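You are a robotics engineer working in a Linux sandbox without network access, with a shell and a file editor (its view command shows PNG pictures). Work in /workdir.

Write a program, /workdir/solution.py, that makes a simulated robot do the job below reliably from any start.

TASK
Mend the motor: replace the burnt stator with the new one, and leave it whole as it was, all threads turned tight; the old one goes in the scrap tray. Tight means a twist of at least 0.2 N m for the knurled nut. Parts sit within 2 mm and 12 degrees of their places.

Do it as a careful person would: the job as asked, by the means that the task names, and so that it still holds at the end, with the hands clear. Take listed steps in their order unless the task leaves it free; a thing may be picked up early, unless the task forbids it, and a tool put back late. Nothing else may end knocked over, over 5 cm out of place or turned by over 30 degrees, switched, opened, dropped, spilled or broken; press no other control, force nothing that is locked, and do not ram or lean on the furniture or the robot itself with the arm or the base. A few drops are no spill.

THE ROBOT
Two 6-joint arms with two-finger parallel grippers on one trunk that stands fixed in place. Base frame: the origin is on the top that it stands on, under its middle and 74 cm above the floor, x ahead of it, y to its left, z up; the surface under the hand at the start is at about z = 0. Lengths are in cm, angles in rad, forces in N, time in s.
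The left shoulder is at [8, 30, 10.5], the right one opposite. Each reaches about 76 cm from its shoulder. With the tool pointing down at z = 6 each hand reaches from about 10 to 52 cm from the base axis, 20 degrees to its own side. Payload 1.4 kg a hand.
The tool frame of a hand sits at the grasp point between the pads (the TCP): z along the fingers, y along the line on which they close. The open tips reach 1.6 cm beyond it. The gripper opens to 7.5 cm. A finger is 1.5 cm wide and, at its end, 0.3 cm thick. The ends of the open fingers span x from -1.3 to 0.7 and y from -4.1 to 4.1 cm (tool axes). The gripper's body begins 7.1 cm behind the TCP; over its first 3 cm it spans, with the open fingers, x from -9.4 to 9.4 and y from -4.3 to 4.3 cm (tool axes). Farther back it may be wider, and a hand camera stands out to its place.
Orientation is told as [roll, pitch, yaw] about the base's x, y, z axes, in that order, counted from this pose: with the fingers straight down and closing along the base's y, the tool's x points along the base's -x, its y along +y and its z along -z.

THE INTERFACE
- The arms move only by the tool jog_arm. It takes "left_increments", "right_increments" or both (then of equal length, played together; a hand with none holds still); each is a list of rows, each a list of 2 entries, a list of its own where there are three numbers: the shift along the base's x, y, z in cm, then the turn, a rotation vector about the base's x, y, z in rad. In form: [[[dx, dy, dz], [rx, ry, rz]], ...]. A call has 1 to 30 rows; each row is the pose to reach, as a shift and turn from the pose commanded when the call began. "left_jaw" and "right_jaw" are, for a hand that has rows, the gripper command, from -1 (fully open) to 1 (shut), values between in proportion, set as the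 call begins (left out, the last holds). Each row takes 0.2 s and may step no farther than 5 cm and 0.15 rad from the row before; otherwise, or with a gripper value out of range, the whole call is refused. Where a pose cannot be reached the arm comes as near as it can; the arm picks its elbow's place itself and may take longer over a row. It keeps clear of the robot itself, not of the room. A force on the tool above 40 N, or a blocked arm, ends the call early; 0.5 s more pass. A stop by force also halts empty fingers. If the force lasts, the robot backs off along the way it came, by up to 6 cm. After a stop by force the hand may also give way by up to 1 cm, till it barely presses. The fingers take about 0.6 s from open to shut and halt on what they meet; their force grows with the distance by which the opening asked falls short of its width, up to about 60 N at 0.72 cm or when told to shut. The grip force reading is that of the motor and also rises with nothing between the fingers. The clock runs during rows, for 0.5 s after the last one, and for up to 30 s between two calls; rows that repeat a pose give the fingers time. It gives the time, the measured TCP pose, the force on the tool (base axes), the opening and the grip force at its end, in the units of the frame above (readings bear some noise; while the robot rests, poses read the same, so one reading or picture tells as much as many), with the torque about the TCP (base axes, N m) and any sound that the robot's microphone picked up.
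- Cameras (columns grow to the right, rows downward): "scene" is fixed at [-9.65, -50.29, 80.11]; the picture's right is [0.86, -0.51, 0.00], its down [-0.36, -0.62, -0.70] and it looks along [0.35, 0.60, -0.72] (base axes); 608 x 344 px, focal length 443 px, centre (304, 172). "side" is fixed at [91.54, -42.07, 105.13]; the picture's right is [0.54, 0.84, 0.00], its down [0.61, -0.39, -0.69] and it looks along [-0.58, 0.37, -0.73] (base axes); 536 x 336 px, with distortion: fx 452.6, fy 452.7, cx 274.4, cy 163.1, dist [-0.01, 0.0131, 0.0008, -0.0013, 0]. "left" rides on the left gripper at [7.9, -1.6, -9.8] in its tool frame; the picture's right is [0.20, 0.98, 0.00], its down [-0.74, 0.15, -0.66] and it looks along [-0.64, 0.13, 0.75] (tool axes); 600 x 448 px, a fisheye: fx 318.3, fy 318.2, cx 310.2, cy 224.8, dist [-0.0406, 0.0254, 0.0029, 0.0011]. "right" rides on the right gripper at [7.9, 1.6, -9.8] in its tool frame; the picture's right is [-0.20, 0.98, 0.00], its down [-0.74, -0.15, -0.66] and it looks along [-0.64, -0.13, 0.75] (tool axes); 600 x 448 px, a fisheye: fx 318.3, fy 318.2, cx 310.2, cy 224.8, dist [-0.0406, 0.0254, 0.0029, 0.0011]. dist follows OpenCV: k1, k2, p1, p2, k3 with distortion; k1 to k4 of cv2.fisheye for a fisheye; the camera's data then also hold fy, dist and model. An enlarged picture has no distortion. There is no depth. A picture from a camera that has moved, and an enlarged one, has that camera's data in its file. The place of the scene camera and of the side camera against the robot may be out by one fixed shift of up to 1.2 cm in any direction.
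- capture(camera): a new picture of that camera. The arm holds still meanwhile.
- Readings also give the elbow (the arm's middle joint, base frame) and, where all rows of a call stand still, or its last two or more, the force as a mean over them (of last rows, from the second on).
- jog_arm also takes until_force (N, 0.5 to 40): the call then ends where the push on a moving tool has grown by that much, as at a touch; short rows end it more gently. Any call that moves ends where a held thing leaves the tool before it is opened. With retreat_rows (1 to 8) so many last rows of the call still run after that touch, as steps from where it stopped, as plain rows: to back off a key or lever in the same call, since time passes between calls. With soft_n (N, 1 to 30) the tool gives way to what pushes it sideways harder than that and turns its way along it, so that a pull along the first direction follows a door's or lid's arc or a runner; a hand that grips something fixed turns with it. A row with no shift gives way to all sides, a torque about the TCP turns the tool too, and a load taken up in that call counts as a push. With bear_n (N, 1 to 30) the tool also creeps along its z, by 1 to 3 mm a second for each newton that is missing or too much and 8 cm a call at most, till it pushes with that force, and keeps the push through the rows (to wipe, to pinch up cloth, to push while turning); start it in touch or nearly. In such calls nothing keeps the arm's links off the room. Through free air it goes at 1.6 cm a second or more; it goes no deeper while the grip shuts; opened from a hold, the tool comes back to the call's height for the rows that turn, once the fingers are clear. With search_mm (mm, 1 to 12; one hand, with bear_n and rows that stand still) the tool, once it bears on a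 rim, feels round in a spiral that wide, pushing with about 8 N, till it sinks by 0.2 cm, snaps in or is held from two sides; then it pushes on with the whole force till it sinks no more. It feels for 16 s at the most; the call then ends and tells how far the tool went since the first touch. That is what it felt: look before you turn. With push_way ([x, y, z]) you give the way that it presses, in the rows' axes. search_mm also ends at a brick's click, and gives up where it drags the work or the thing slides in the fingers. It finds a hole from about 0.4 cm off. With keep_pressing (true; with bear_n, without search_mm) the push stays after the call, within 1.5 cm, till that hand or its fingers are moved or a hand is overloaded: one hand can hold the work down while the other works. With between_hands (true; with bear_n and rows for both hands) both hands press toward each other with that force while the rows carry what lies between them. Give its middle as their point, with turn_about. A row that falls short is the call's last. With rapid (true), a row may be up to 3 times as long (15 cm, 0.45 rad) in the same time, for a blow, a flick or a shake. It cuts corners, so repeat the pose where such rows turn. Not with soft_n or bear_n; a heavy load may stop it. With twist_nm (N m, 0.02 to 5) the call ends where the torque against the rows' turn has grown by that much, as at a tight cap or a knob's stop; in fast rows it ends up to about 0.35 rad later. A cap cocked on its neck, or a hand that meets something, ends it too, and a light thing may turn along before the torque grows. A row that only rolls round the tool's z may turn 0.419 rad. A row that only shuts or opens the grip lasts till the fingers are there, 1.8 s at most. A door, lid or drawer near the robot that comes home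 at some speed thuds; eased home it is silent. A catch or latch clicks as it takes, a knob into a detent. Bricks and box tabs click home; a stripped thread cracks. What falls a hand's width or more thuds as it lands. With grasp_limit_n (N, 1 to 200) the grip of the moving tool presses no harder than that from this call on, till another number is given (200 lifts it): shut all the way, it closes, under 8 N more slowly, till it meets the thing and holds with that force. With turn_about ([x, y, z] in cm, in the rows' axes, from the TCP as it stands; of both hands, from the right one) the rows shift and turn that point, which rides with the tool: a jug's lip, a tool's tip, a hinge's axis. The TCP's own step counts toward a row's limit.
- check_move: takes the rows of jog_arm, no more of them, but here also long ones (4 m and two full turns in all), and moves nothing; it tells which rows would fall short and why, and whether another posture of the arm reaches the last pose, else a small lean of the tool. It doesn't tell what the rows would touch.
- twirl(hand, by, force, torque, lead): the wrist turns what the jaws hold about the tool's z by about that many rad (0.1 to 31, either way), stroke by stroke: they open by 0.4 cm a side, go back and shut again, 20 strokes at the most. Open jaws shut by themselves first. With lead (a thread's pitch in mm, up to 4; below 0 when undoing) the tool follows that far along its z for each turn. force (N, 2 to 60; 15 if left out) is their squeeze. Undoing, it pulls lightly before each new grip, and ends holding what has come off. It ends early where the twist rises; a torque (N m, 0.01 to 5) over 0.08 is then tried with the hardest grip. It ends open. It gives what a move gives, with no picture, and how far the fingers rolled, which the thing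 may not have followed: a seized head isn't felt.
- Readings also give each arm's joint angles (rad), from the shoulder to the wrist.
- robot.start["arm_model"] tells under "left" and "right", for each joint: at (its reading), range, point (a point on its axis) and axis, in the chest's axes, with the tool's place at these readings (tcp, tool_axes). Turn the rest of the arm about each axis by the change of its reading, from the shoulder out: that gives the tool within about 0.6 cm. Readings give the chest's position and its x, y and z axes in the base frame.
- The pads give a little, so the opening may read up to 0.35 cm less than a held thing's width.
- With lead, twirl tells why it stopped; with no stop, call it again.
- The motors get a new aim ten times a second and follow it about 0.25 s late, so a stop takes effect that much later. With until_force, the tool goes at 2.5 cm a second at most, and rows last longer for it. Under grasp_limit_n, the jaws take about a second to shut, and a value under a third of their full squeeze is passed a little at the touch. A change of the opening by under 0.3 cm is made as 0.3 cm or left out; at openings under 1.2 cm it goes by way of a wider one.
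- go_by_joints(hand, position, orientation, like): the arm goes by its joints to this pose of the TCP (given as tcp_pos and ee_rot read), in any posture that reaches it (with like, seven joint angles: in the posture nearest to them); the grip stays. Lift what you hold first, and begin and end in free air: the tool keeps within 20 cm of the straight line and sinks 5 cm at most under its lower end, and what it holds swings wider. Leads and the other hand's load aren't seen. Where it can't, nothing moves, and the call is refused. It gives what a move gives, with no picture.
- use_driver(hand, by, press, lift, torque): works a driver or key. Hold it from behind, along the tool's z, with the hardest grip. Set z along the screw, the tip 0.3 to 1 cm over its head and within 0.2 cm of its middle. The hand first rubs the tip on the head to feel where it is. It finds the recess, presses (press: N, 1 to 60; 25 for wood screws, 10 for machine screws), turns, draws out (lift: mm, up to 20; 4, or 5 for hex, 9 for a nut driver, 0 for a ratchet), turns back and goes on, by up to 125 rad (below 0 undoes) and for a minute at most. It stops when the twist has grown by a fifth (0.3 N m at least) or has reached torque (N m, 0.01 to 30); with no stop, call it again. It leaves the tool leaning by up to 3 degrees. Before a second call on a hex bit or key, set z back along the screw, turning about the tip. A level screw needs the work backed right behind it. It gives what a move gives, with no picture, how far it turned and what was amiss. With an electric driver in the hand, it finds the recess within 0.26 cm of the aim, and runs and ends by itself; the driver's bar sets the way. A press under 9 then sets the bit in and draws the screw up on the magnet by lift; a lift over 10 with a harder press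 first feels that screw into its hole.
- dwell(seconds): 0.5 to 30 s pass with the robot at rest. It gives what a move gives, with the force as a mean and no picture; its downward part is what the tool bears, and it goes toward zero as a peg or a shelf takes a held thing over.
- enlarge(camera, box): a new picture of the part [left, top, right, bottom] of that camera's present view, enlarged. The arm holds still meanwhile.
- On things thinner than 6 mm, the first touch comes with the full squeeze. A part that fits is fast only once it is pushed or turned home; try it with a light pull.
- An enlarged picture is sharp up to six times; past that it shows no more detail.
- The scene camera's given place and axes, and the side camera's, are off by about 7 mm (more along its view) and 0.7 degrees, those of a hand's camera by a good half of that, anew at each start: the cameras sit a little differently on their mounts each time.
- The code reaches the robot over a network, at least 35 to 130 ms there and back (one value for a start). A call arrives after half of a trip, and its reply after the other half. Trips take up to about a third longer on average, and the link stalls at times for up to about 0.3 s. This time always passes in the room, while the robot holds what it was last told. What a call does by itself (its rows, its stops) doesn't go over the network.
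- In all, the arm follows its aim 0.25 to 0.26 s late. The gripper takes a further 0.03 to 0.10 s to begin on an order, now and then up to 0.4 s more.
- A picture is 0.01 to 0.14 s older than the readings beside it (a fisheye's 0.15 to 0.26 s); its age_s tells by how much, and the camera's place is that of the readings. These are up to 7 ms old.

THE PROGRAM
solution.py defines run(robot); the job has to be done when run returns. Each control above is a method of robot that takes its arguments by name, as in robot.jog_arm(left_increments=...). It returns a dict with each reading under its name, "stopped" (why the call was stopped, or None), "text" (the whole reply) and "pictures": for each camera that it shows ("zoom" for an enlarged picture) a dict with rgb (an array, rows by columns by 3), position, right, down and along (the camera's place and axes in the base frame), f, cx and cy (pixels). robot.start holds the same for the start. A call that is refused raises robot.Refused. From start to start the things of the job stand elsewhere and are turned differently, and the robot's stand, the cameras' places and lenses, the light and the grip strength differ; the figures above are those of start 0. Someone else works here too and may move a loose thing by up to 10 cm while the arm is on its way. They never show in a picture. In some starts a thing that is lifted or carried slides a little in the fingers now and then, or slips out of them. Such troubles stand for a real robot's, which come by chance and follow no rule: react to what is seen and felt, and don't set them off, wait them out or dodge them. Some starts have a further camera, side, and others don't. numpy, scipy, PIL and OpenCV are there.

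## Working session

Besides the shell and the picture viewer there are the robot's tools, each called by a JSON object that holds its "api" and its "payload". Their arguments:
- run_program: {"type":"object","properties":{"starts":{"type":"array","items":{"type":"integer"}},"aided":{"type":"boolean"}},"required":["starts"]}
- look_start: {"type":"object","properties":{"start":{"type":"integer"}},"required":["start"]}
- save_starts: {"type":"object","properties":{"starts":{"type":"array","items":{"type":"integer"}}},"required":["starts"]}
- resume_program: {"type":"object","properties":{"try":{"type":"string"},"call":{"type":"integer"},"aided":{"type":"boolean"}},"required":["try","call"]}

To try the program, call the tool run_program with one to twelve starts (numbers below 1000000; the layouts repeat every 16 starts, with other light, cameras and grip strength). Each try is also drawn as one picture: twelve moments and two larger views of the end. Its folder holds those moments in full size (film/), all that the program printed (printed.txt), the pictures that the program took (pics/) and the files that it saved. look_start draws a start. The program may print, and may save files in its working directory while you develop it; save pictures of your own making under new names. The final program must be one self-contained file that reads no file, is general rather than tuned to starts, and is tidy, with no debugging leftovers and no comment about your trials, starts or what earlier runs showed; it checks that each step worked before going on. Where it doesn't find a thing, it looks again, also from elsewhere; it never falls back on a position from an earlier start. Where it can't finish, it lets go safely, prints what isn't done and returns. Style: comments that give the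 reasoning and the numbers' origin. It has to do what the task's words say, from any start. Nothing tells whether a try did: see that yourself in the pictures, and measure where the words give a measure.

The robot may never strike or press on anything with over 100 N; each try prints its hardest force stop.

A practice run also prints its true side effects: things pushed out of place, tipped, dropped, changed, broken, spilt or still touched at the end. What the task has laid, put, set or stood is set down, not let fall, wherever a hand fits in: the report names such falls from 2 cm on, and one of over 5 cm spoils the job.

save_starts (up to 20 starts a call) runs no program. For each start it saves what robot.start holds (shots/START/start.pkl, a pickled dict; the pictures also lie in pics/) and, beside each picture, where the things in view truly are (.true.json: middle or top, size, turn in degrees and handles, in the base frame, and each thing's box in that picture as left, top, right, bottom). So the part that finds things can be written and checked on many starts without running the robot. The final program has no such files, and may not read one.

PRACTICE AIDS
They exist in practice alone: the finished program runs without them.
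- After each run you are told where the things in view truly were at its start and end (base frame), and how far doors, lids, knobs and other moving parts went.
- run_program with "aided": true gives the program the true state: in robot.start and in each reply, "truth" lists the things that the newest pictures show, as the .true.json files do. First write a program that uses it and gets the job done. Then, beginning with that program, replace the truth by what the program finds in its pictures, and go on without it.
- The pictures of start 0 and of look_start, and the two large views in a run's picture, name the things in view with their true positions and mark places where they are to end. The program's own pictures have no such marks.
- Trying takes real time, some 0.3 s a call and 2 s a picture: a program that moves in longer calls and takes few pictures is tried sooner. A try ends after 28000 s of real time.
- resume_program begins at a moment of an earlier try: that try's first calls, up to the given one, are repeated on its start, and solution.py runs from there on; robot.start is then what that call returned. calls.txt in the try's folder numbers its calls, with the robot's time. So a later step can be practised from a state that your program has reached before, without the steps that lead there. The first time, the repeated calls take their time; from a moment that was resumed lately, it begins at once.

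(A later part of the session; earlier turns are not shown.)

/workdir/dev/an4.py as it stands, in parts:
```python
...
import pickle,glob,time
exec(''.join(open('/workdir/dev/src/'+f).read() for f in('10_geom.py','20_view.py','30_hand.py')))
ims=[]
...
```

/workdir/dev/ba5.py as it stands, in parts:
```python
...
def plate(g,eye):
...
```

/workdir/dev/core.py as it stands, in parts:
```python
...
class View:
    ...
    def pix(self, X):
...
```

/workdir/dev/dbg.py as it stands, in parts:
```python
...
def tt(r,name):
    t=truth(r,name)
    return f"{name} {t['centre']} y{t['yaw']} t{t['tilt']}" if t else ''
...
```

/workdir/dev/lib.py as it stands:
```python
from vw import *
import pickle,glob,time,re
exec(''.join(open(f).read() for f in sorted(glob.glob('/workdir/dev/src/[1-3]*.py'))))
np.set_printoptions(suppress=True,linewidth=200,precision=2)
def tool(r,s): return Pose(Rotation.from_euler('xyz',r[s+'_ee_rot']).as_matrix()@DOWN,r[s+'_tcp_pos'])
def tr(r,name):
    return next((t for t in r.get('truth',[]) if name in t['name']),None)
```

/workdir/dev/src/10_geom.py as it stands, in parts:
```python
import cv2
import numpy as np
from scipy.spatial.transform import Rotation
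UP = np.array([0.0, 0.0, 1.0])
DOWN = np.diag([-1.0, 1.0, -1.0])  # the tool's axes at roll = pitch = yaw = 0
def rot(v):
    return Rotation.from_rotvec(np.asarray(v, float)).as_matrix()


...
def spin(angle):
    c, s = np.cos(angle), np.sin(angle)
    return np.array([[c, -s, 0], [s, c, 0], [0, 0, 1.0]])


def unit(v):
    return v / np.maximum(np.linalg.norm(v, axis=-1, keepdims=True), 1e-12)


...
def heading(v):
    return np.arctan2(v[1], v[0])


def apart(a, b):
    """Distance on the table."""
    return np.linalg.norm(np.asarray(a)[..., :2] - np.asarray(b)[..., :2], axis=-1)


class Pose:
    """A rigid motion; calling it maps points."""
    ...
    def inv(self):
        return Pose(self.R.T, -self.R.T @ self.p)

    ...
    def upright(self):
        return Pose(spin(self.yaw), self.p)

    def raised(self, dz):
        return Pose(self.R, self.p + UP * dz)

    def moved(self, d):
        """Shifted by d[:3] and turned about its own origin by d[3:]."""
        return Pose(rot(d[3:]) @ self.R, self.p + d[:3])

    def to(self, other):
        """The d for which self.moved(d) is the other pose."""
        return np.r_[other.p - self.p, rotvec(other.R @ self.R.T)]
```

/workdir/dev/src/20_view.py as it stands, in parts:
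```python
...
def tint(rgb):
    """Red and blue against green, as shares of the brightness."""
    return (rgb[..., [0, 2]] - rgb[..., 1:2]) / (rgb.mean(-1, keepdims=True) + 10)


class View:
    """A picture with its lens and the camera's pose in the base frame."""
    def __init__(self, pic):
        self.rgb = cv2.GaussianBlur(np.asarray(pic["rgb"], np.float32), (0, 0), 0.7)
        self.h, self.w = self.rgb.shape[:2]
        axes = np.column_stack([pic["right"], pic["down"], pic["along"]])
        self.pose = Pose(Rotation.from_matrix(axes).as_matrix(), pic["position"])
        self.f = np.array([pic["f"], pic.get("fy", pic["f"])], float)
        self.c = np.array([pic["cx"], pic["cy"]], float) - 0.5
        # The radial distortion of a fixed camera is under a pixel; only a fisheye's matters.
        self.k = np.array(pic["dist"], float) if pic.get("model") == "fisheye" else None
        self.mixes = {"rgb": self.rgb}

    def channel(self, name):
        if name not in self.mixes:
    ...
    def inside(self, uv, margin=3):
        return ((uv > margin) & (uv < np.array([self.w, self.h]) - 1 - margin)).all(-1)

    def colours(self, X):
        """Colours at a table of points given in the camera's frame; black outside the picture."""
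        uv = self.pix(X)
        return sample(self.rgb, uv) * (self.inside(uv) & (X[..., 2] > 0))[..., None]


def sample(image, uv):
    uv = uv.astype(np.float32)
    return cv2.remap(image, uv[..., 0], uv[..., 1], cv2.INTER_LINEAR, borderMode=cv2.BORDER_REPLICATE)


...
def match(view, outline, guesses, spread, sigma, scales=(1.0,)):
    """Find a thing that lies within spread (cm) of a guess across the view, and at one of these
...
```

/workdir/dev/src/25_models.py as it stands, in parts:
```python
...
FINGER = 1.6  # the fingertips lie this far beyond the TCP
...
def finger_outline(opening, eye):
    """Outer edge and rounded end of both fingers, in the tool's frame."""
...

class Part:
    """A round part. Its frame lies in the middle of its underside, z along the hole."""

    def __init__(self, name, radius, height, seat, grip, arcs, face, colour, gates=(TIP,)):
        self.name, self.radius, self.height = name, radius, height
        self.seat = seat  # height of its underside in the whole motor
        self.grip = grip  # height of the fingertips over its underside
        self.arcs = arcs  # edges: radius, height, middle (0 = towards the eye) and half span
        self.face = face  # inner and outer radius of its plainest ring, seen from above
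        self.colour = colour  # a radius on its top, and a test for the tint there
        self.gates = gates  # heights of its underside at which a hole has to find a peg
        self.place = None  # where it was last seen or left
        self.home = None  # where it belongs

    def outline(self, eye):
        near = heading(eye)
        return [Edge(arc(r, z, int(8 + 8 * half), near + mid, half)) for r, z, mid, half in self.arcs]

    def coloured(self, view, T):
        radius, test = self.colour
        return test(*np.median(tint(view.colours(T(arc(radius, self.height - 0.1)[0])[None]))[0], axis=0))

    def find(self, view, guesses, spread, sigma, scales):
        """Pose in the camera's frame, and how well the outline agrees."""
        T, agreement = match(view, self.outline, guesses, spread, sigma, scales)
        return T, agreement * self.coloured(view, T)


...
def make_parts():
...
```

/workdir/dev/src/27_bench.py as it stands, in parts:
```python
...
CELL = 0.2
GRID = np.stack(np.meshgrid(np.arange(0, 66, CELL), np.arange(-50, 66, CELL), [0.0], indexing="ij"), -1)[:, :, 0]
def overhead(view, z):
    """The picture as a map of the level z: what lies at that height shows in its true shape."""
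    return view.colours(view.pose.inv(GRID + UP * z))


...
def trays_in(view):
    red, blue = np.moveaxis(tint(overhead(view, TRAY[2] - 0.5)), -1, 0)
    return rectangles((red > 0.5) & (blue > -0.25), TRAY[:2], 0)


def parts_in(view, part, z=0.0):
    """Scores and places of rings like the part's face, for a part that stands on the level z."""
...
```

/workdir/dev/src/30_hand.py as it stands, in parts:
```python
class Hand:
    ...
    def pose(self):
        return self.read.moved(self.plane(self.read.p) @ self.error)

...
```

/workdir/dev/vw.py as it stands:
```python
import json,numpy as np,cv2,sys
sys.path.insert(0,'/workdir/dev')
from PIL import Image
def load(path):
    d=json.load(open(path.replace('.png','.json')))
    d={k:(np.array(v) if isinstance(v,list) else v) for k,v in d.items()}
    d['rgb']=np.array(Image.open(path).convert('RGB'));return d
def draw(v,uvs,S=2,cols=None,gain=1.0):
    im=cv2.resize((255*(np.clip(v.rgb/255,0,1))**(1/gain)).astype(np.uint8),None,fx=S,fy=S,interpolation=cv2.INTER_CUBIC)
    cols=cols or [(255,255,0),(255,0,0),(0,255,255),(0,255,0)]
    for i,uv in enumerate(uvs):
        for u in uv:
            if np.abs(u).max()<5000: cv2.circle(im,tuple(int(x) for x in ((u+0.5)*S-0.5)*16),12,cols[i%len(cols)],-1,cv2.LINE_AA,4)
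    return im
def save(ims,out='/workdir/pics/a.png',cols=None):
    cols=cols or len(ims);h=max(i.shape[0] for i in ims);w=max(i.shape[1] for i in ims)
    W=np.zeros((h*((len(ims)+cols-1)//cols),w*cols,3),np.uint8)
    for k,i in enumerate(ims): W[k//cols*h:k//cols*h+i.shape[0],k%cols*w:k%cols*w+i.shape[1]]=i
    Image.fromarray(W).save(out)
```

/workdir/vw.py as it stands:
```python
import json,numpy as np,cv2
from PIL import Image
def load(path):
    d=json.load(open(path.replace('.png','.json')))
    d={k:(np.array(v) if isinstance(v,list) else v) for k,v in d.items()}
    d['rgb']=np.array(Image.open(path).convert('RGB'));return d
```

```bash
cd /workdir/dev/src && python3 - <<'EOF'
import pickle
d=pickle.load(open('/workdir/runs/010_start100/data.pkl','rb'));print(list(d['scene'].keys()))
s=open('10_geom.py').read()
s=s.replace("import cv2\n","from collections import namedtuple\nfrom functools import lru_cache\n\nimport cv2\n",1)
open('10_geom.py','w').write(s)
EOF
cat >> 27_bench.py <<'EOF'


def table_marks(view):
    """Cells that show the table's own colour, cells that show something light without it, and
    cells that show another colour. The table is what fills most of the camera's near view."""
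    image = cv2.medianBlur(overhead(view, 0), 5)
    light, hue = image.mean(2), tint(image)
    near = (light > 45) & (apart(GRID, view.pose.p) < 28)
    table = np.median(hue[near], axis=0)
    share = hue @ table / (table @ table)  # 1 on the table; 0 on grey, and where it glares
    aside = np.linalg.norm(hue - share[..., None] * table, axis=-1)
    plain = (aside < 0.13) & (light > 25)
    white = plain & (share < 0.3) & (light > 1.25 * np.median(light[near]))
    return plain & (share > 0.35), white, (share < -0.8) | (aside > 0.3)


def distances(mask):
    """How far (cm) each cell is from the nearest one of the mask."""
    return cv2.distanceTransform((~mask).astype(np.uint8), cv2.DIST_L2, 5) * CELL


def lookup(chart, X):
    cell = np.clip(np.rint((X - GRID[0, 0])[..., :2] / CELL).astype(int), 0, np.array(chart.shape) - 1)
    return chart[cell[..., 0], cell[..., 1]]


@lru_cache(None)
def hand_points(opening):
    """Points on a hand, in its tool frame: two triangular fingers and the gripper's body."""
    fingers = [(x, s * (opening / 2 + 0.4 + 0.15 * h), FINGER - h)
               for h in (0, 1.2, 2.5, 4, 6) for x in np.linspace(0.7, -0.6 - 0.87 * h, 3) for s in (-1, 1)]
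    body = [(x, y, z) for x in np.linspace(-9.4, 9.4, 9) for y in np.linspace(-4.3, 4.3, 5) for z in (-7.1, -10.1)]
    return np.array(fingers + body)


class Bench:
    """What is known to stand on the table, and where it is bare."""

    def __init__(self, parts, bases):
        self.parts, self.bases = parts, bases
        self.motor = self.tray = None
        self.bare = np.zeros(GRID.shape[:2], bool)
        self.white = self.bare.copy()

    def add(self, view):
        bare, white, _ = table_marks(view)
        self.bare |= bare
        self.white |= white
        # Specks on the table are under 1.5 cm wide.
        self.elbow_room = distances(cv2.morphologyEx((~self.bare).astype(np.uint8), cv2.MORPH_OPEN, np.ones((7, 7))) > 0)
        # The leaflet is the largest white patch where no picture shows the table.
        _, labels, stats, _ = cv2.connectedComponentsWithStats((self.white & ~self.bare).astype(np.uint8))
        self.from_leaflet = distances(labels == (stats[1:, cv2.CC_STAT_AREA].argmax() + 1 if len(stats) > 1 else -1))

    def loose(self, but=None):
        """Parts that are known to lie off the motor."""
        return [part for part in self.parts
                if part is not but and part.place and apart(part.place.p, self.motor.p) > 1]

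    def clearance(self, pose, opening, but=None):
        """Room (cm) between a hand and everything except one part."""
        X = pose(hand_points(round(opening, 1)))
        # Upright cylinders: the robot's pole, and its shoulders as wide as the arm keeps off them.
        posts = [((0, 0), 5, 99)] + [(base, 8, 16) for base in self.bases]
        posts += [(part.place.p, part.radius, part.place.p[2] + part.height) for part in self.loose(but)]
        if apart(pose(UP * FINGER), self.motor.p) > 1.5:
            posts += [(self.motor.p, 2.9, 8.3), (self.motor.p, 1.5, 10.5)]
        room = [np.maximum(apart(X, p) - r, X[:, 2] - top).min() for p, r, top in posts]
        # The leaflet leans back by about 20 degrees.
        gap = lookup(self.from_leaflet, X)
        room.append((gap + 0.3 * X[:, 2] - lookup(self.into_leaflet, X)).min())
        for place, size in (self.motor, PLATE), (self.tray, TRAY):
            if place:
                out = (np.abs(place.inv(X)[:, :2]) - size[:2]).max(1)
                # Only the rim is in the way of a hand that reaches into the tray or onto the plate.
                room.append(np.maximum(np.maximum(out, -out - 0.3), X[:, 2] - size[2]).min())
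        return min(room)
EOF
python3 - <<'EOF'
s=open('/workdir/dev/src/27_bench.py').read()
s=s.replace('''        self.elbow_room = distances(cv2.morphologyEx((~self.bare).astype(np.uint8), cv2.MORPH_OPEN, np.ones((7, 7))) > 0)
''','''        covered = cv2.morphologyEx((~self.bare).astype(np.uint8), cv2.MORPH_OPEN, np.ones((7, 7))) > 0
        self.free = distances(covered)
''')
s=s.replace('''        self.from_leaflet = distances(labels == (stats[1:, cv2.CC_STAT_AREA].argmax() + 1 if len(stats) > 1 else -1))
''','''        leaflet = np.zeros(labels.shape, np.uint8)
        if len(stats) > 1:
            patch = labels == stats[1:, cv2.CC_STAT_AREA].argmax() + 1
            cv2.fillConvexPoly(leaflet, cv2.convexHull(cv2.findNonZero(patch.astype(np.uint8))), 1)
        leaflet = (leaflet > 0) & covered
        self.from_leaflet = distances(leaflet) - distances(~leaflet)
''')
s=s.replace('''        gap = lookup(self.from_leaflet, X)
        room.append((gap + 0.3 * X[:, 2] - lookup(self.into_leaflet, X)).min())
''','''        room.append((lookup(self.from_leaflet, X) + 0.3 * X[:, 2]).min())
''')
open('/workdir/dev/src/27_bench.py','w').write(s)
EOF
cd .. && cat > an6.py <<'EOF'
from lib import *
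ims=[]
for f in sorted(glob.glob('/workdir/runs/010_*/data.pkl')):
    d=pickle.load(open(f,'rb'));t=tr(d['start'],'nut');M=Pose(spin(np.radians(t['yaw']+90)),[*t['centre'][:2],0])
    parts=make_parts();B=Bench(parts,[]);s=f[14:26];V=[]
    for side,base in(('left',[6,30,0]),('right',[6,-30,0])):
        _,r,pic=d[side][0];v=View(pic);T0=v.pose.inv@tool(r,side);op=r[side+'_opening']
        Mt,q=match(v,lambda e:finger_outline(op,e),[T0],1.3,(0.5,0.006,0.006),np.arange(0.91,1.095,0.01))
        pl=lambda p:np.kron(np.eye(2),spin(heading(p-base)));best=(0,)
        for tag,r,pic in d[side][3:]:
            v=View(pic);rd=tool(r,side);v.pose=rd@Mt.inv
            T,q=match(v,motor_outline,[v.pose.inv@M@Pose(spin(y)) for y in np.arange(-0.08,0.081,0.04)],4.0,(3,.15,.15),(0.94,0.97,1,1.03,1.06))
            if q>best[0]: best=q,pl(rd.p).T@rd.to(M@T.inv@Mt)
        for tag,r,pic in d[side][1:]:
            v=View(pic);rd=tool(r,side);v.pose=rd.moved(pl(rd.p)@best[1])@Mt.inv;B.add(v);V.append(v)
    n=tr(d['start'],'new')['centre'];tt=tr(d['start'],'scrap tray') or tr(d['scene'],'scrap tray')
    s+=' new '+' '.join('|'+','.join(f'{sc:.2f}:{apart(P.p,n):.1f}' for sc,P in parts_in(v,parts[5])[:3]) for v in V)
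    s+='\n     tray '+' '.join('|'+','.join(f'{sc:.2f}:{apart(P.p,tt["centre"]):.1f}' for sc,P in trays_in(v)[:2]) for v in V)
    s+='\n     false '+' '.join(p.name[:3]+str([round(float(sc),2) for v in V for sc,P in parts_in(v,p)]) for p in parts[:5]);print(s)
    im=np.zeros(GRID.shape,np.uint8);im[B.bare]=(0,90,0);im[B.free>5.5]=(0,170,0);im[B.from_leaflet<0]=(255,255,255);im[(B.white&~B.bare)&(B.from_leaflet>=0)]=(255,0,255)
    lf=tr(d['start'],'leaflet');Lf=Pose(spin(np.radians(lf['yaw'])),lf['centre']);c=Lf(np.array([[-21,-9.65,0],[21,-9.65,0],[21,9.65,0],[-21,9.65,0]]))
    cv2.polylines(im,[np.rint((c-GRID[0,0])[:,1::-1]/CELL).astype(np.int32)],True,(255,0,0),1)
    ims.append(cv2.resize(im[::-1,::-1],None,fx=0.75,fy=0.75,interpolation=cv2.INTER_AREA))
save(ims,cols=4)
EOF
time python3 an6.py | cut -c1-200
```

```text
['stopped', 'text', 'taken', 'truth', 'pictures']
010_start100 new | | |0.73:0.8,0.46:34.6,0.31:13.6 |0.72:0.1,0.43:36.2 | |0.73:0.1,0.34:14.1 |0.33:14.4,0.31:13.8 |0.36:14.2,0.31:13.8
     tray | | |0.76:1.9 |0.54:1.4 | | |0.82:0.5 |0.92:0.1,0.92:0.2
     false nut[0.49, 0.42, 0.37, 0.58, 0.47, 0.64, 0.53, 0.34, 0.54, 0.36, 0.54, 0.36, 0.34, 0.47, 0.39, 0.31] col[0.5, 0.38] bel[0.37, 0.3, 0.32, 0.38, 0.39, 0.32] spa[0.36, 0.35, 0.3, 0.44, 0.38, 0.
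010_start101 new |0.49:42.1 |0.62:1.7,0.44:43.5 |0.45:46.3,0.36:18.0,0.33:18.0 |0.43:19.4,0.40:13.2,0.31:10.7 | |0.47:20.5,0.47:10.8,0.38:13.1 |0.71:0.1,0.52:20.7,0.39:10.7 |0.57:0.1,0.52:20.7,0.35:19
     tray | | |0.73:2.3 |0.70:0.3,0.70:0.1 | |0.89:0.3 |0.76:0.1 |0.67:0.3
     false nut[0.53, 0.44, 0.43, 0.4, 0.32, 0.43, 0.37, 0.35, 0.33, 0.32, 0.65, 0.4, 0.4, 0.36, 0.59, 0.47, 0.43, 0.41, 0.39, 0.34, 0.32, 0.3, 0.3] col[0.45, 0.48, 0.41, 0.32, 0.32, 0.31, 0.43, 0.41, 
010_start102 new |0.32:33.6 |0.33:14.5 |0.49:24.3 |0.47:0.4,0.34:25.0,0.34:17.5 | |0.38:18.5,0.31:26.0 |0.38:17.1,0.36:24.8 |0.49:24.0,0.44:1.2,0.42:15.0
     tray | | |0.57:1.3 |0.72:1.4 | |0.80:1.9 |0.54:0.5 |0.55:1.1
     false nut[0.44, 0.32, 0.43, 0.39, 0.35, 0.3, 0.4, 0.37, 0.33, 0.31, 0.42, 0.31, 0.43, 0.43, 0.42, 0.3] col[0.37, 0.39, 0.39] bel[0.34, 0.31, 0.36, 0.4, 0.31, 0.31] spa[0.78, 0.37, 0.35, 0.35, 0.7
010_start103 new |0.46:49.9 |0.46:50.8 |0.58:0.4,0.43:52.8 |0.73:0.0 |0.44:30.4 |0.48:20.4,0.31:30.0 |0.80:0.0,0.46:20.3,0.31:19.4 |0.72:0.3,0.47:20.3,0.40:30.2
     tray | | |0.78:0.4 |0.76:0.9 |0.55:0.9 |0.87:0.6 |0.88:0.4 |0.89:0.2
     false nut[0.57, 0.56, 0.35, 0.31, 0.43, 0.4, 0.3, 0.71, 0.48, 0.34, 0.61, 0.47, 0.33, 0.48, 0.32, 0.32, 0.31] col[0.39, 0.37, 0.41, 0.35, 0.37, 0.31, 0.36, 0.36, 0.31] bel[0.33, 0.36, 0.32, 0.31]
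010_start104 new |0.55:47.6 | |0.49:0.4,0.37:23.5,0.34:19.1 |0.30:24.4 |0.39:20.7,0.36:27.7 |0.41:20.3,0.39:24.4,0.31:15.9 |0.76:0.1,0.38:24.3 |0.80:0.1,0.42:27.1,0.39:24.1
     tray | | |0.77:0.3 |0.70:1.2 |0.58:1.8 |0.88:0.1 |0.91:0.1 |0.90:0.1
     false nut[0.33, 0.32, 0.62, 0.33, 0.32, 0.31, 0.46, 0.42, 0.42, 0.33, 0.33, 0.31, 0.53, 0.45, 0.4, 0.32, 0.3, 0.44, 0.57, 0.52, 0.34, 0.33, 0.31] col[0.5, 0.37, 0.34] bel[0.35, 0.34] spa[0.53, 0.
010_start106 new |0.53:49.7,0.41:52.8 |0.53:50.7,0.46:55.8 |0.51:51.8,0.50:0.1,0.44:21.7 |0.76:1.0,0.49:22.8 |0.33:30.2 |0.36:21.7,0.34:16.8,0.30:30.1 |0.79:0.1,0.38:21.4,0.36:29.7 |0.67:0.8,0.44:20.8
     tray | | |0.71:1.6 |0.45:1.2 |0.36:1.7 |0.93:0.8,0.93:0.6 |0.92:0.2 |0.90:0.7
     false nut[0.57, 0.41, 0.36, 0.33, 0.31, 0.59, 0.46, 0.39, 0.37, 0.32, 0.3, 0.3, 0.48, 0.46, 0.44, 0.34, 0.32, 0.31, 0.3, 0.67, 0.65, 0.56, 0.52, 0.4, 0.38, 0.31, 0.53, 0.3, 0.54, 0.31] col[0.55, 
010_start107 new | | |0.78:0.5,0.47:60.2,0.36:32.1 |0.87:0.1,0.37:33.3,0.32:25.6 |0.43:32.8 |0.48:26.2,0.38:39.1,0.37:33.7 |0.75:0.1,0.50:39.0,0.38:32.3 |0.44:38.6,0.35:33.8
     tray | | |0.71:0.4 |0.76:0.5 | |0.89:0.2 |0.88:0.3,0.88:0.4 |0.87:0.6
     false nut[0.58, 0.42, 0.6, 0.45, 0.62, 0.53, 0.48, 0.39, 0.34, 0.63, 0.41, 0.4, 0.38, 0.32, 0.56, 0.45, 0.34, 0.3, 0.47, 0.33] col[0.37, 0.3, 0.36, 0.35, 0.42, 0.32] bel[0.37, 0.35, 0.32, 0.38, 0
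010_start108 new | |0.49:1.2 |0.65:0.1,0.39:17.3 |0.55:0.5,0.38:26.5 | |0.40:18.5 |0.54:0.1,0.35:17.5 |0.83:1.3,0.32:25.0
     tray | | |0.54:1.7 | | | |0.84:0.4 |0.93:1.0
     false nut[0.34, 0.41, 0.4, 0.34, 0.31, 0.4, 0.37, 0.36, 0.31, 0.44, 0.39, 0.35, 0.45, 0.33, 0.79, 0.38, 0.31] col[0.3, 0.33, 0.32] bel[0.32, 0.41, 0.34, 0.31, 0.35, 0.34] spa[0.44, 0.39, 0.45, 0.
010_start110 new |0.55:42.6,0.45:42.3 |0.56:44.7 |0.56:0.2,0.40:46.7,0.35:13.9 |0.46:26.0 | |0.68:0.2 |0.31:22.5 |0.32:14.1
     tray | | |0.68:1.3 |0.48:1.6 | | |0.62:0.2 |0.91:0.2
     false nut[0.38, 0.33, 0.31, 0.51, 0.44, 0.36, 0.36, 0.31, 0.64, 0.52, 0.46, 0.4, 0.3, 0.63, 0.57, 0.52, 0.36, 0.32, 0.32, 0.43, 0.55, 0.31, 0.31, 0.52, 0.43, 0.33, 0.33] col[0.59, 0.51, 0.34, 0.3
010_start111 new |0.44:41.6 |0.46:42.9 |0.49:0.2,0.36:35.9,0.30:43.0 |0.70:0.2,0.49:36.8,0.30:34.7 | |0.37:38.0 |0.39:47.5,0.37:37.6,0.35:18.1 |0.52:46.4,0.39:36.6,0.32:34.8
     tray | | |0.80:1.6 |0.74:1.7 | |0.92:2.1 |0.94:0.9 |0.90:0.2
     false nut[0.49, 0.46, 0.35, 0.54, 0.45, 0.36, 0.35, 0.33, 0.3, 0.45, 0.33, 0.31, 0.3, 0.3, 0.3, 0.44, 0.35, 0.44, 0.42, 0.4, 0.39] col[0.38, 0.36, 0.34, 0.33, 0.32, 0.33] bel[0.36, 0.32, 0.45] sp
010_start112 new |0.49:35.0 |0.49:36.3 |0.72:0.2,0.32:16.0 |0.74:0.2,0.39:29.4 | | |0.66:1.2 |
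     tray | | |0.55:1.8 |0.37:0.5 | | |0.64:0.9 |0.90:0.5
     false nut[0.31, 0.51, 0.31, 0.6, 0.57, 0.7, 0.49, 0.39, 0.31, 0.65, 0.32, 0.3, 0.47, 0.43, 0.37, 0.36, 0.32, 0.32] col[0.45, 0.51, 0.31] bel[0.34, 0.32] spa[0.41, 0.81, 0.38, 0.36, 0.31, 0.42, 0.
010_start115 new |0.43:0.7 | |0.40:46.8,0.32:12.6 |0.47:0.3 | |0.36:52.0,0.35:43.0 |0.37:51.0 |0.35:50.1,0.33:41.0
     tray | | |0.76:1.0 |0.43:1.2 | |0.82:0.9 |0.92:0.5 |0.92:1.1
     false nut[0.3, 0.36, 0.36, 0.4, 0.39, 0.33, 0.32, 0.42, 0.38, 0.38, 0.39, 0.33, 0.33, 0.32] col[0.34, 0.34, 0.32, 0.3, 0.32] bel[0.35, 0.33, 0.51, 0.44] spa[0.63, 0.34, 0.68, 0.39, 0.32, 0.32, 0.
real	1m13.308s
user	1m13.518s
sys	0m0.848s
```

```bash
cd /workdir && ls dev/src && wc -l dev/src/*
```

```text
10_geom.py
20_view.py
25_models.py
27_bench.py
30_hand.py
   79 dev/src/10_geom.py
  204 dev/src/20_view.py
  127 dev/src/25_models.py
  150 dev/src/27_bench.py
  119 dev/src/30_hand.py
  679 total
```

View /workdir/pics/a.png

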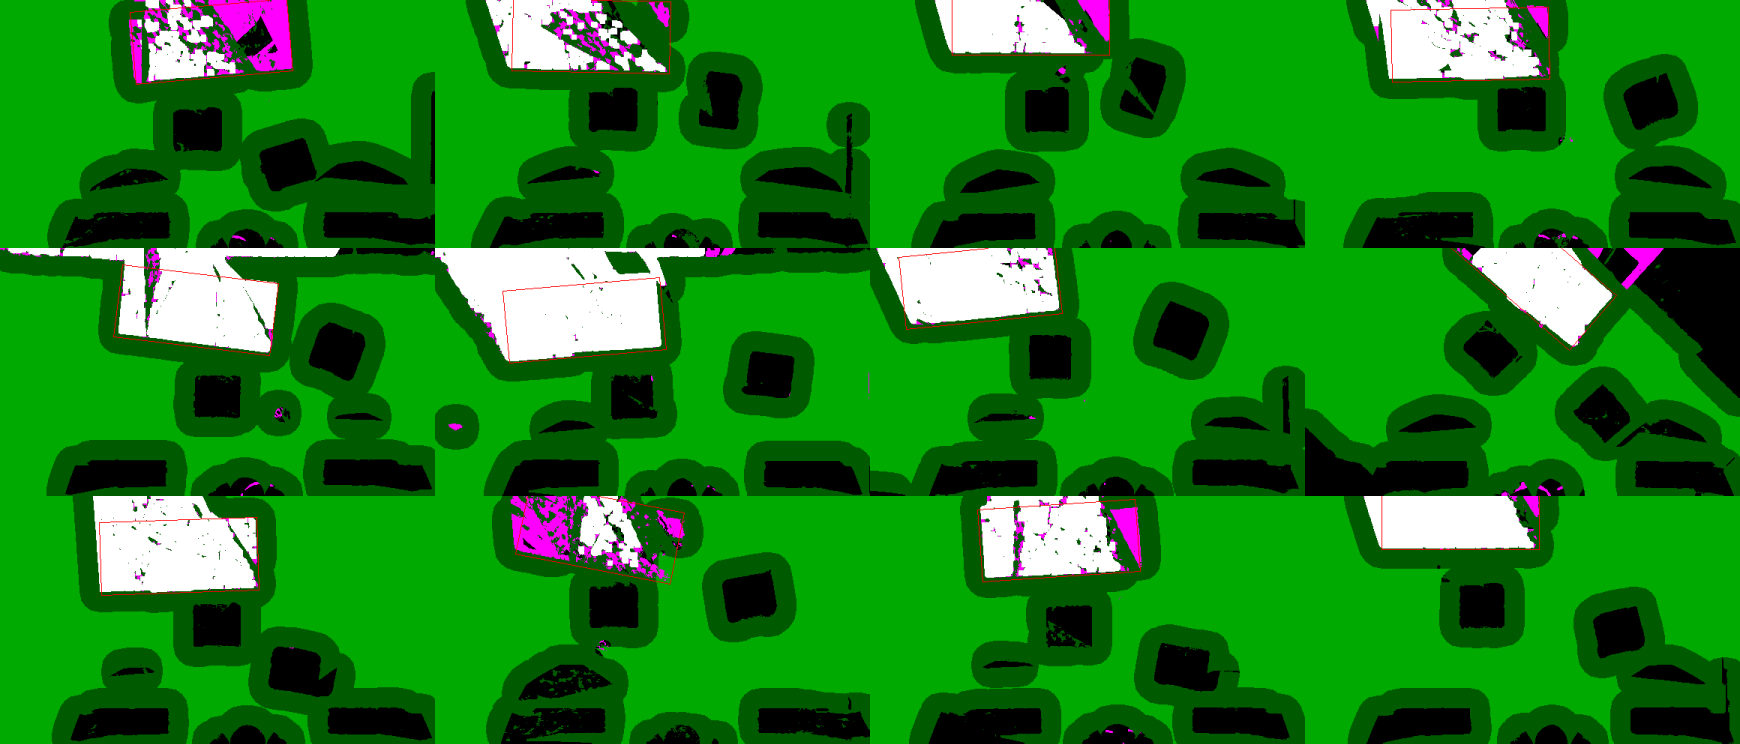

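```bash
cd /workdir/dev
cat > an7.py <<'EOF'
from lib import *
ims=[]
d=pickle.load(open(f'/workdir/runs/010_start111/data.pkl','rb'))
for side in('left','right'):
    _,r,pic=d[side][0];v=View(pic);T0=v.pose.inv@tool(r,side);op=r[side+'_opening']
    Mt,q=match(v,lambda e:finger_outline(op,e),[T0],1.3,(0.5,0.006,0.006),np.arange(0.91,1.095,0.01))
    v=View(d[side][2][2]);im=draw(v,[],1.5,gain=1.6)
    for s in(-1,1):
        X=np.array([(x,s*(op/2+y),1.6-h) for h in np.linspace(-0.2,7.5,9) for x in np.linspace(0.8,-0.8-0.87*h,4) for y in(-0.15,0.45+0.22*h)])
        uv=v.pix(Mt(X));cv2.polylines(im,[cv2.convexHull((uv*1.5).astype(np.int32))],True,(255,255,0),1)
    ims.append(im)
save(ims)
EOF
python3 an7.py
```

```text
(no output)
```

View /workdir/pics/a.png

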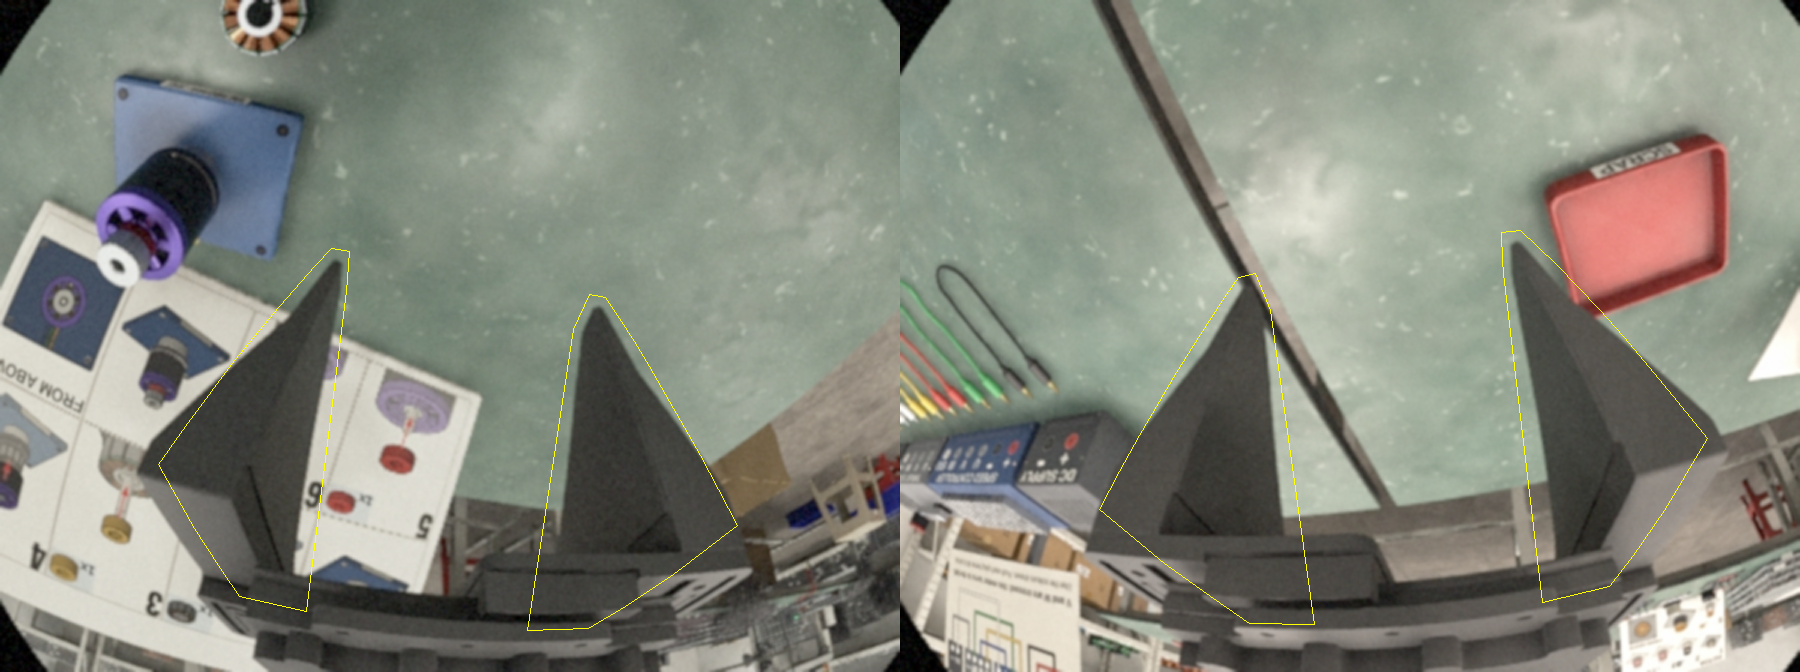

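```bash
cd /workdir/dev && python3 - <<'EOF'
s=open('src/27_bench.py').read()
i=s.index('@lru_cache(None)\ndef hand_points');j=s.index('class Bench')
s=s[:i]+s[j:]
open('src/27_bench.py','w').write(s)
s=open('src/25_models.py').read()
s=s.replace('''class Part:''','''def finger_points(opening, side):
    """Points round one wedge-shaped finger, in the tool's frame."""
    return np.array([(x, side * (opening / 2 + y), FINGER - h) for h in (0, 1.2, 2.5, 4, 5.5, 7.5)
                     for x in np.linspace(0.8, -0.7 - 0.87 * h, 3) for y in (0, 0.4 + 0.3 * h)])


@lru_cache(None)
def hand_points(opening):
    """Points round both fingers and the gripper's body."""
    body = [(x, y, z) for x in np.linspace(-9.4, 9.4, 9) for y in np.linspace(-4.3, 4.3, 5) for z in (-7.1, -10.1)]
    return np.vstack([finger_points(opening, -1), finger_points(opening, 1), body])


class Part:''',1)
open('src/25_models.py','w').write(s)
EOF
cat > an7.py <<'EOF'
from lib import *
ims=[]
for n,side in((2,'left'),(4,'left'),(8,'right')):
    st=pickle.load(open(f'/workdir/shots/{n}/start.pkl','rb'));v=View(st['pictures']['scene']);T=v.pose.inv@tool(st,side)
    uv=v.pix(T(hand_points(7.5)));c=(v.pix(T([0,0,-6]))*4).astype(int)
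    im=draw(v,[uv[:72],uv[72:]],4,gain=1.8);im=cv2.copyMakeBorder(im,300,300,300,300,0);ims.append(im[c[1]+50:c[1]+550,c[0]+30:c[0]+570])
save(ims)
EOF
python3 an7.py
```

```text
(no output)
```

View /workdir/pics/a.png

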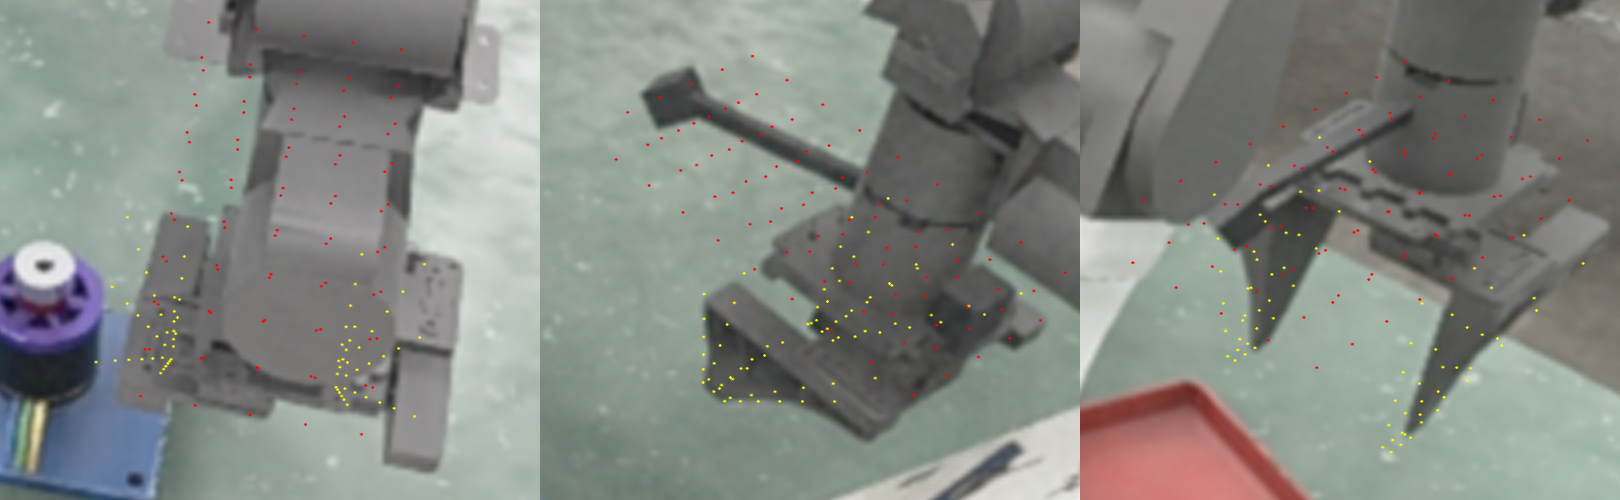

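```bash
cd /workdir/dev/src && python3 - <<'EOF'
s=open('25_models.py').read()
i=s.index('def finger_points');j=s.index('@lru_cache(None)\ndef hand_points')
s=s[:i]+'''def finger_points(opening, side):
    """Points round one finger, in the tool's frame: a wedge that hangs from a long bar."""
    backs = {0: -0.7, 1.2: -1.8, 2.5: -2.9, 4: -4.2, 5.5: -5.5, 6.5: -9.4, 8.5: -9.4}  # by height over the tip
    return np.array([(x, side * (opening / 2 + y), FINGER - h) for h, back in backs.items()
                     for x in np.linspace(0.8, back, 4) for y in (0, min(0.4 + 0.3 * h, 2.6))])


'''+s[j:]
open('25_models.py','w').write(s)
s=open('20_view.py').read()
s=s.replace('''        self.mixes = {"rgb": self.rgb}
''','''        self.mixes = {"rgb": self.rgb}
        self.clear = self.rgb.copy()  # the same with the robot's own fingers blacked out
''')
s=s.replace('''        return sample(self.rgb, uv) * (self.inside(uv) & (X[..., 2] > 0))[..., None]
''','''        return sample(self.clear, uv) * (self.inside(uv) & (X[..., 2] > 0))[..., None]

    def black_out(self, X):
        cv2.fillConvexPoly(self.clear, cv2.convexHull(self.pix(X).astype(np.int32)), (0, 0, 0))
''')
open('20_view.py','w').write(s)
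EOF
cat > 30_hand.py <<'EOF'


# ---- The arms ----

# All grips lean outward by 10 degrees or more: straight down, the arm is stretched over the motor.
PITCHES = (0.17, 0.33, 0.5)
TRAVEL = 12.4  # fingertips at this height take the bell's rim 1 cm clear over the shaft
WIDE = 7.5


class Trouble(Exception):
    """A step cannot be done."""


class Slipped(Trouble):
    """A part has left the fingers."""


def stance(tips, yaw, pitch=PITCHES[0]):
    """The tool's pose with its fingertips at a point."""
    R = spin(yaw) @ rot([0, -pitch, 0]) @ DOWN
    return Pose(R, tips - R[:, 2] * FINGER)


def at_height(pose, z):
    return pose.raised(z - pose(UP * FINGER)[2])


class Hand:
    """One arm. Poses given to it and read from it are true ones: the difference to the motors'
    readings is learnt from pictures of the motor's plate."""

    def __init__(self, robot, side):
        self.robot, self.side = robot, side
        model, chest = robot.start["arm_model"][side], np.array(robot.start["chest position"])
        real = [i for i, axis in enumerate(model["axis"]) if any(axis)]
        self.points, self.axes = np.array(model["point"])[real] + chest, unit(np.array(model["axis"])[real])
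        self.at, self.limits = np.array(model["at"])[real], np.array(model["range"])[real]
        self.home = Pose(np.array(model["tool_axes"]).T, model["tcp"] + chest)
        self.base = self.points[0] * [1, 1, 0]
        self.take(robot.start)
        self.lens = View(robot.start["pictures"][side])
        self.mount = self.lens.pose.inv @ self.read  # the tool in the camera's frame
        # Shift and turn from the read pose to the true one. Gravity bends the arm in its own
        # plane, so in axes that swing with that plane they stay the same within 2 mm and 0.5 deg.
        self.error = np.zeros(6)
        self.lag = np.zeros(3)  # how far the command has run ahead of the reading since the start
        self.part = self.hold = None  # what it holds, and that part's pose in the tool's frame

    def take(self, reply):
        self.reply = reply
        self.read = Pose(Rotation.from_euler("xyz", reply[self.side + "_ee_rot"]).as_matrix() @ DOWN,
                         reply[self.side + "_tcp_pos"])
        self.opening = reply[self.side + "_opening"]

    def bearing(self, p):
        return heading(p - self.base)

    def polar(self, bearing, radius, z):
        return self.base + spin(bearing) @ [radius, 0, z]

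    def plane(self, p):
        return np.kron(np.eye(2), spin(self.bearing(p)))

    def true(self, read):
        return read.moved(self.plane(read.p) @ self.error)

    @property
    def pose(self):
        return self.true(self.read)

    def as_read(self, pose):
        return pose.moved(-self.plane(pose.p) @ self.error)

    def learn(self, view, camera):
        """Take note that the camera truly had this pose when it took the picture."""
        self.error = self.plane(view.read.p).T @ view.read.to(camera @ self.mount)
        view.pose = camera

    def kinematics(self, q):
        """Tool pose and Jacobian at joint angles q."""
        chain, points, axes = Pose(), [], []
        for point, axis, turn in zip(self.points, self.axes, q - self.at):
            points.append(chain(point))
            axes.append(chain.R @ axis)
            R = rot(axis * turn)
            chain = chain @ Pose(R, point - R @ point)
        tool = chain @ self.home
        return tool, np.vstack([np.cross(axes, tool.p - points).T, np.transpose(axes)])

    @lru_cache(None)
    def slack(self, radius, z, turn, pitch):
        """How far (rad) the joints stay from their ends, and the elbow from stretching, with the
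        fingertips this far out and the tool turned by so much from there. Below 0: out of reach."""
        goal, q = self.as_read(stance(self.polar(0, radius, z), turn, pitch)), self.at.copy()
        scale = np.array([1, 1, 1, 20, 20, 20.0])
        for _ in range(30):
            tool, J = self.kinematics(q)
            miss, J = tool.to(goal) * scale, J * scale[:, None]
            if np.linalg.norm(miss) < 0.02:
                return min((q - self.limits[:, 0]).min(), (self.limits[:, 1] - q).min(), q[2] - 0.45)
            step = np.linalg.solve(J.T @ J + 0.5 * np.eye(6), J.T @ miss)
            q = q + step * min(1, 0.5 / np.abs(step).max())
        return -1.0

    def jog(self, rows, opening=None, **options):
        """Play rows of shift and turn; tells why they were stopped, if they were."""
        if opening is not None:
            options[self.side + "_jaw"] = float(np.clip(1 - 2 * opening / WIDE, -1, 1))
        options[self.side + "_increments"] = [[list(map(float, row[:3])), list(map(float, row[3:]))] for row in rows]
        before = self.read.p
        self.take(self.robot.jog_arm(**options))
        if not self.reply["stopped"]:
            self.lag = self.lag + rows[-1][:3] - (self.read.p - before)
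        jog_note(self, rows, options)  #D
        if self.part and self.opening < 2 * self.part.radius - 0.9:
            part, self.part = self.part, None
            part.place = (self.pose @ self.hold).upright()
            raise Slipped(part.name + " slipped out of the fingers")
        return self.reply["stopped"]

    def shift(self, d, step=0.5):
        n = int(np.linalg.norm(d) / step) + 1
        return self.jog([np.r_[d, 0, 0, 0] * (i + 1) / n for i in range(n)])

    def follow(self, poses, start=None, step=3.0, turn=0.14, **options):
        """Pass through true poses. Rows count from the last command, so whatever the arm lags
        behind that is carried along, unless start says where the last command was aimed."""
        path = [self.as_read(start) if start else self.read]
        for goal in map(self.as_read, poses):
            first, d = path[-1], path[-1].to(goal)
            n = int(max(np.linalg.norm(d[:3]) / step, np.linalg.norm(d[3:]) / turn)) + 1
            path += [first.moved(d * (i + 1) / n) for i in range(n)]
        for i in range(0, len(path) - 1, 30):
            if self.jog([path[i].to(p) for p in path[i + 1:i + 31]], **options):
                break
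        return self.reply["stopped"]

    def settle(self, goal, within, tries=4):
        """Joint friction leaves the tool up to 3 mm short, so the rest is asked for again."""
        for _ in range(tries):
            miss = self.pose.to(goal)
            if np.linalg.norm(miss[:3]) < within and np.linalg.norm(miss[3:]) < within / 8:
                break
            self.follow([goal], step=1.5)
        return np.linalg.norm(goal.p - self.pose.p)

    def shut(self, part, force):
        """Close the fingers; tells whether they hold something as wide as the part."""
        self.jog([np.zeros(6)] * 2, 0, grasp_limit_n=force)
        return -0.45 < self.opening - 2 * part.radius < 0.25  # the pads give by up to 0.35

    def open(self, width):
        self.part = None
        self.jog([np.zeros(6)] * 2, min(width, WIDE))

    def picture(self, about=None, radius=0.0):
        """A picture of the hand's camera, enlarged round a ball if one is given."""
        camera = self.pose @ self.mount.inv
        if about is None:
            view = View(self.robot.capture(camera=self.side)["pictures"][self.side])
        else:
            centre = camera.inv(about)
            half = np.clip(self.lens.f[0] * radius / np.linalg.norm(centre), 45, 200)
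            u, v = np.clip(self.lens.pix(centre), half, np.array([self.lens.w, self.lens.h]) - half)
            box = [int(u - half), int(v - half), int(u + half), int(v + half)]
            view = View(self.robot.enlarge(camera=self.side, box=box)["pictures"]["zoom"])
        # The picture tells the camera's place by the joints as they are now; they creep a little.
        self.read = view.read = view.pose @ self.told
        view.pose = self.pose @ self.mount.inv
        if about is None:
            for side in (-1, 1):
                view.black_out(self.mount(finger_points(self.opening, side)))
        return view

    def calibrate(self):
        """Find the fingers in the picture: the camera sits up to 9 mm from where it is said to."""
        view = self.picture(self.pose(UP * 0.8), 5.2)
        mount, agreement = match(view, lambda eye: finger_outline(self.opening, eye), [self.told], 1.3,
                                 (0.5, 0.006, 0.006), np.arange(0.91, 1.095, 0.01))
        note("mount", self.side, mount.inv.p - self.told.inv.p, agreement)  #D
        if agreement > 0.8:
            self.mount = mount
        return agreement > 0.8
EOF
sed -i 's|        self.mount = self.lens.pose.inv @ self.read  # the tool in the camera.s frame|        self.mount = self.told = self.lens.pose.inv @ self.read  # the tool in the camera'"'"'s frame|' 30_hand.py; grep -n "self.told" 30_hand.py; python3 - <<'EOF'
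import sys;sys.path.insert(0,'/workdir/dev')
from lib import *
d=pickle.load(open(f'/workdir/runs/010_start111/data.pkl','rb'));st=d['start']
told=View(st['pictures']['left']).pose.inv@tool(st,'left')
for tag,r,pic in d['left']:
    e=tool(r,'left').to(View(pic).pose@told);print(tag,e[:3]*10,np.degrees(e[3:]))
EOF
```

```text
43:        self.mount = self.told = self.lens.pose.inv @ self.read  # the tool in the camera's frame
169:        self.read = view.read = view.pose @ self.told
179:        mount, agreement = match(view, lambda eye: finger_outline(self.opening, eye), [self.told], 1.3,
181:        note("mount", self.side, mount.inv.p - self.told.inv.p, agreement)  #D
mount [ 0.35  0.91 -0.01] [ 0.12 -0.09 -0.03]
0.7 [ 0.1   0.76 -0.02] [ 0.09 -0.05  0.07]
0.15 [ 0.29  0.33 -0.17] [ 0.04 -0.11  0.  ]
-0.4 [-0.24 -0.07  0.23] [-0.01 -0.03 -0.01]
-0.95 [-0.37 -0.33 -0.3 ] [ 0.05  0.06 -0.  ]
```

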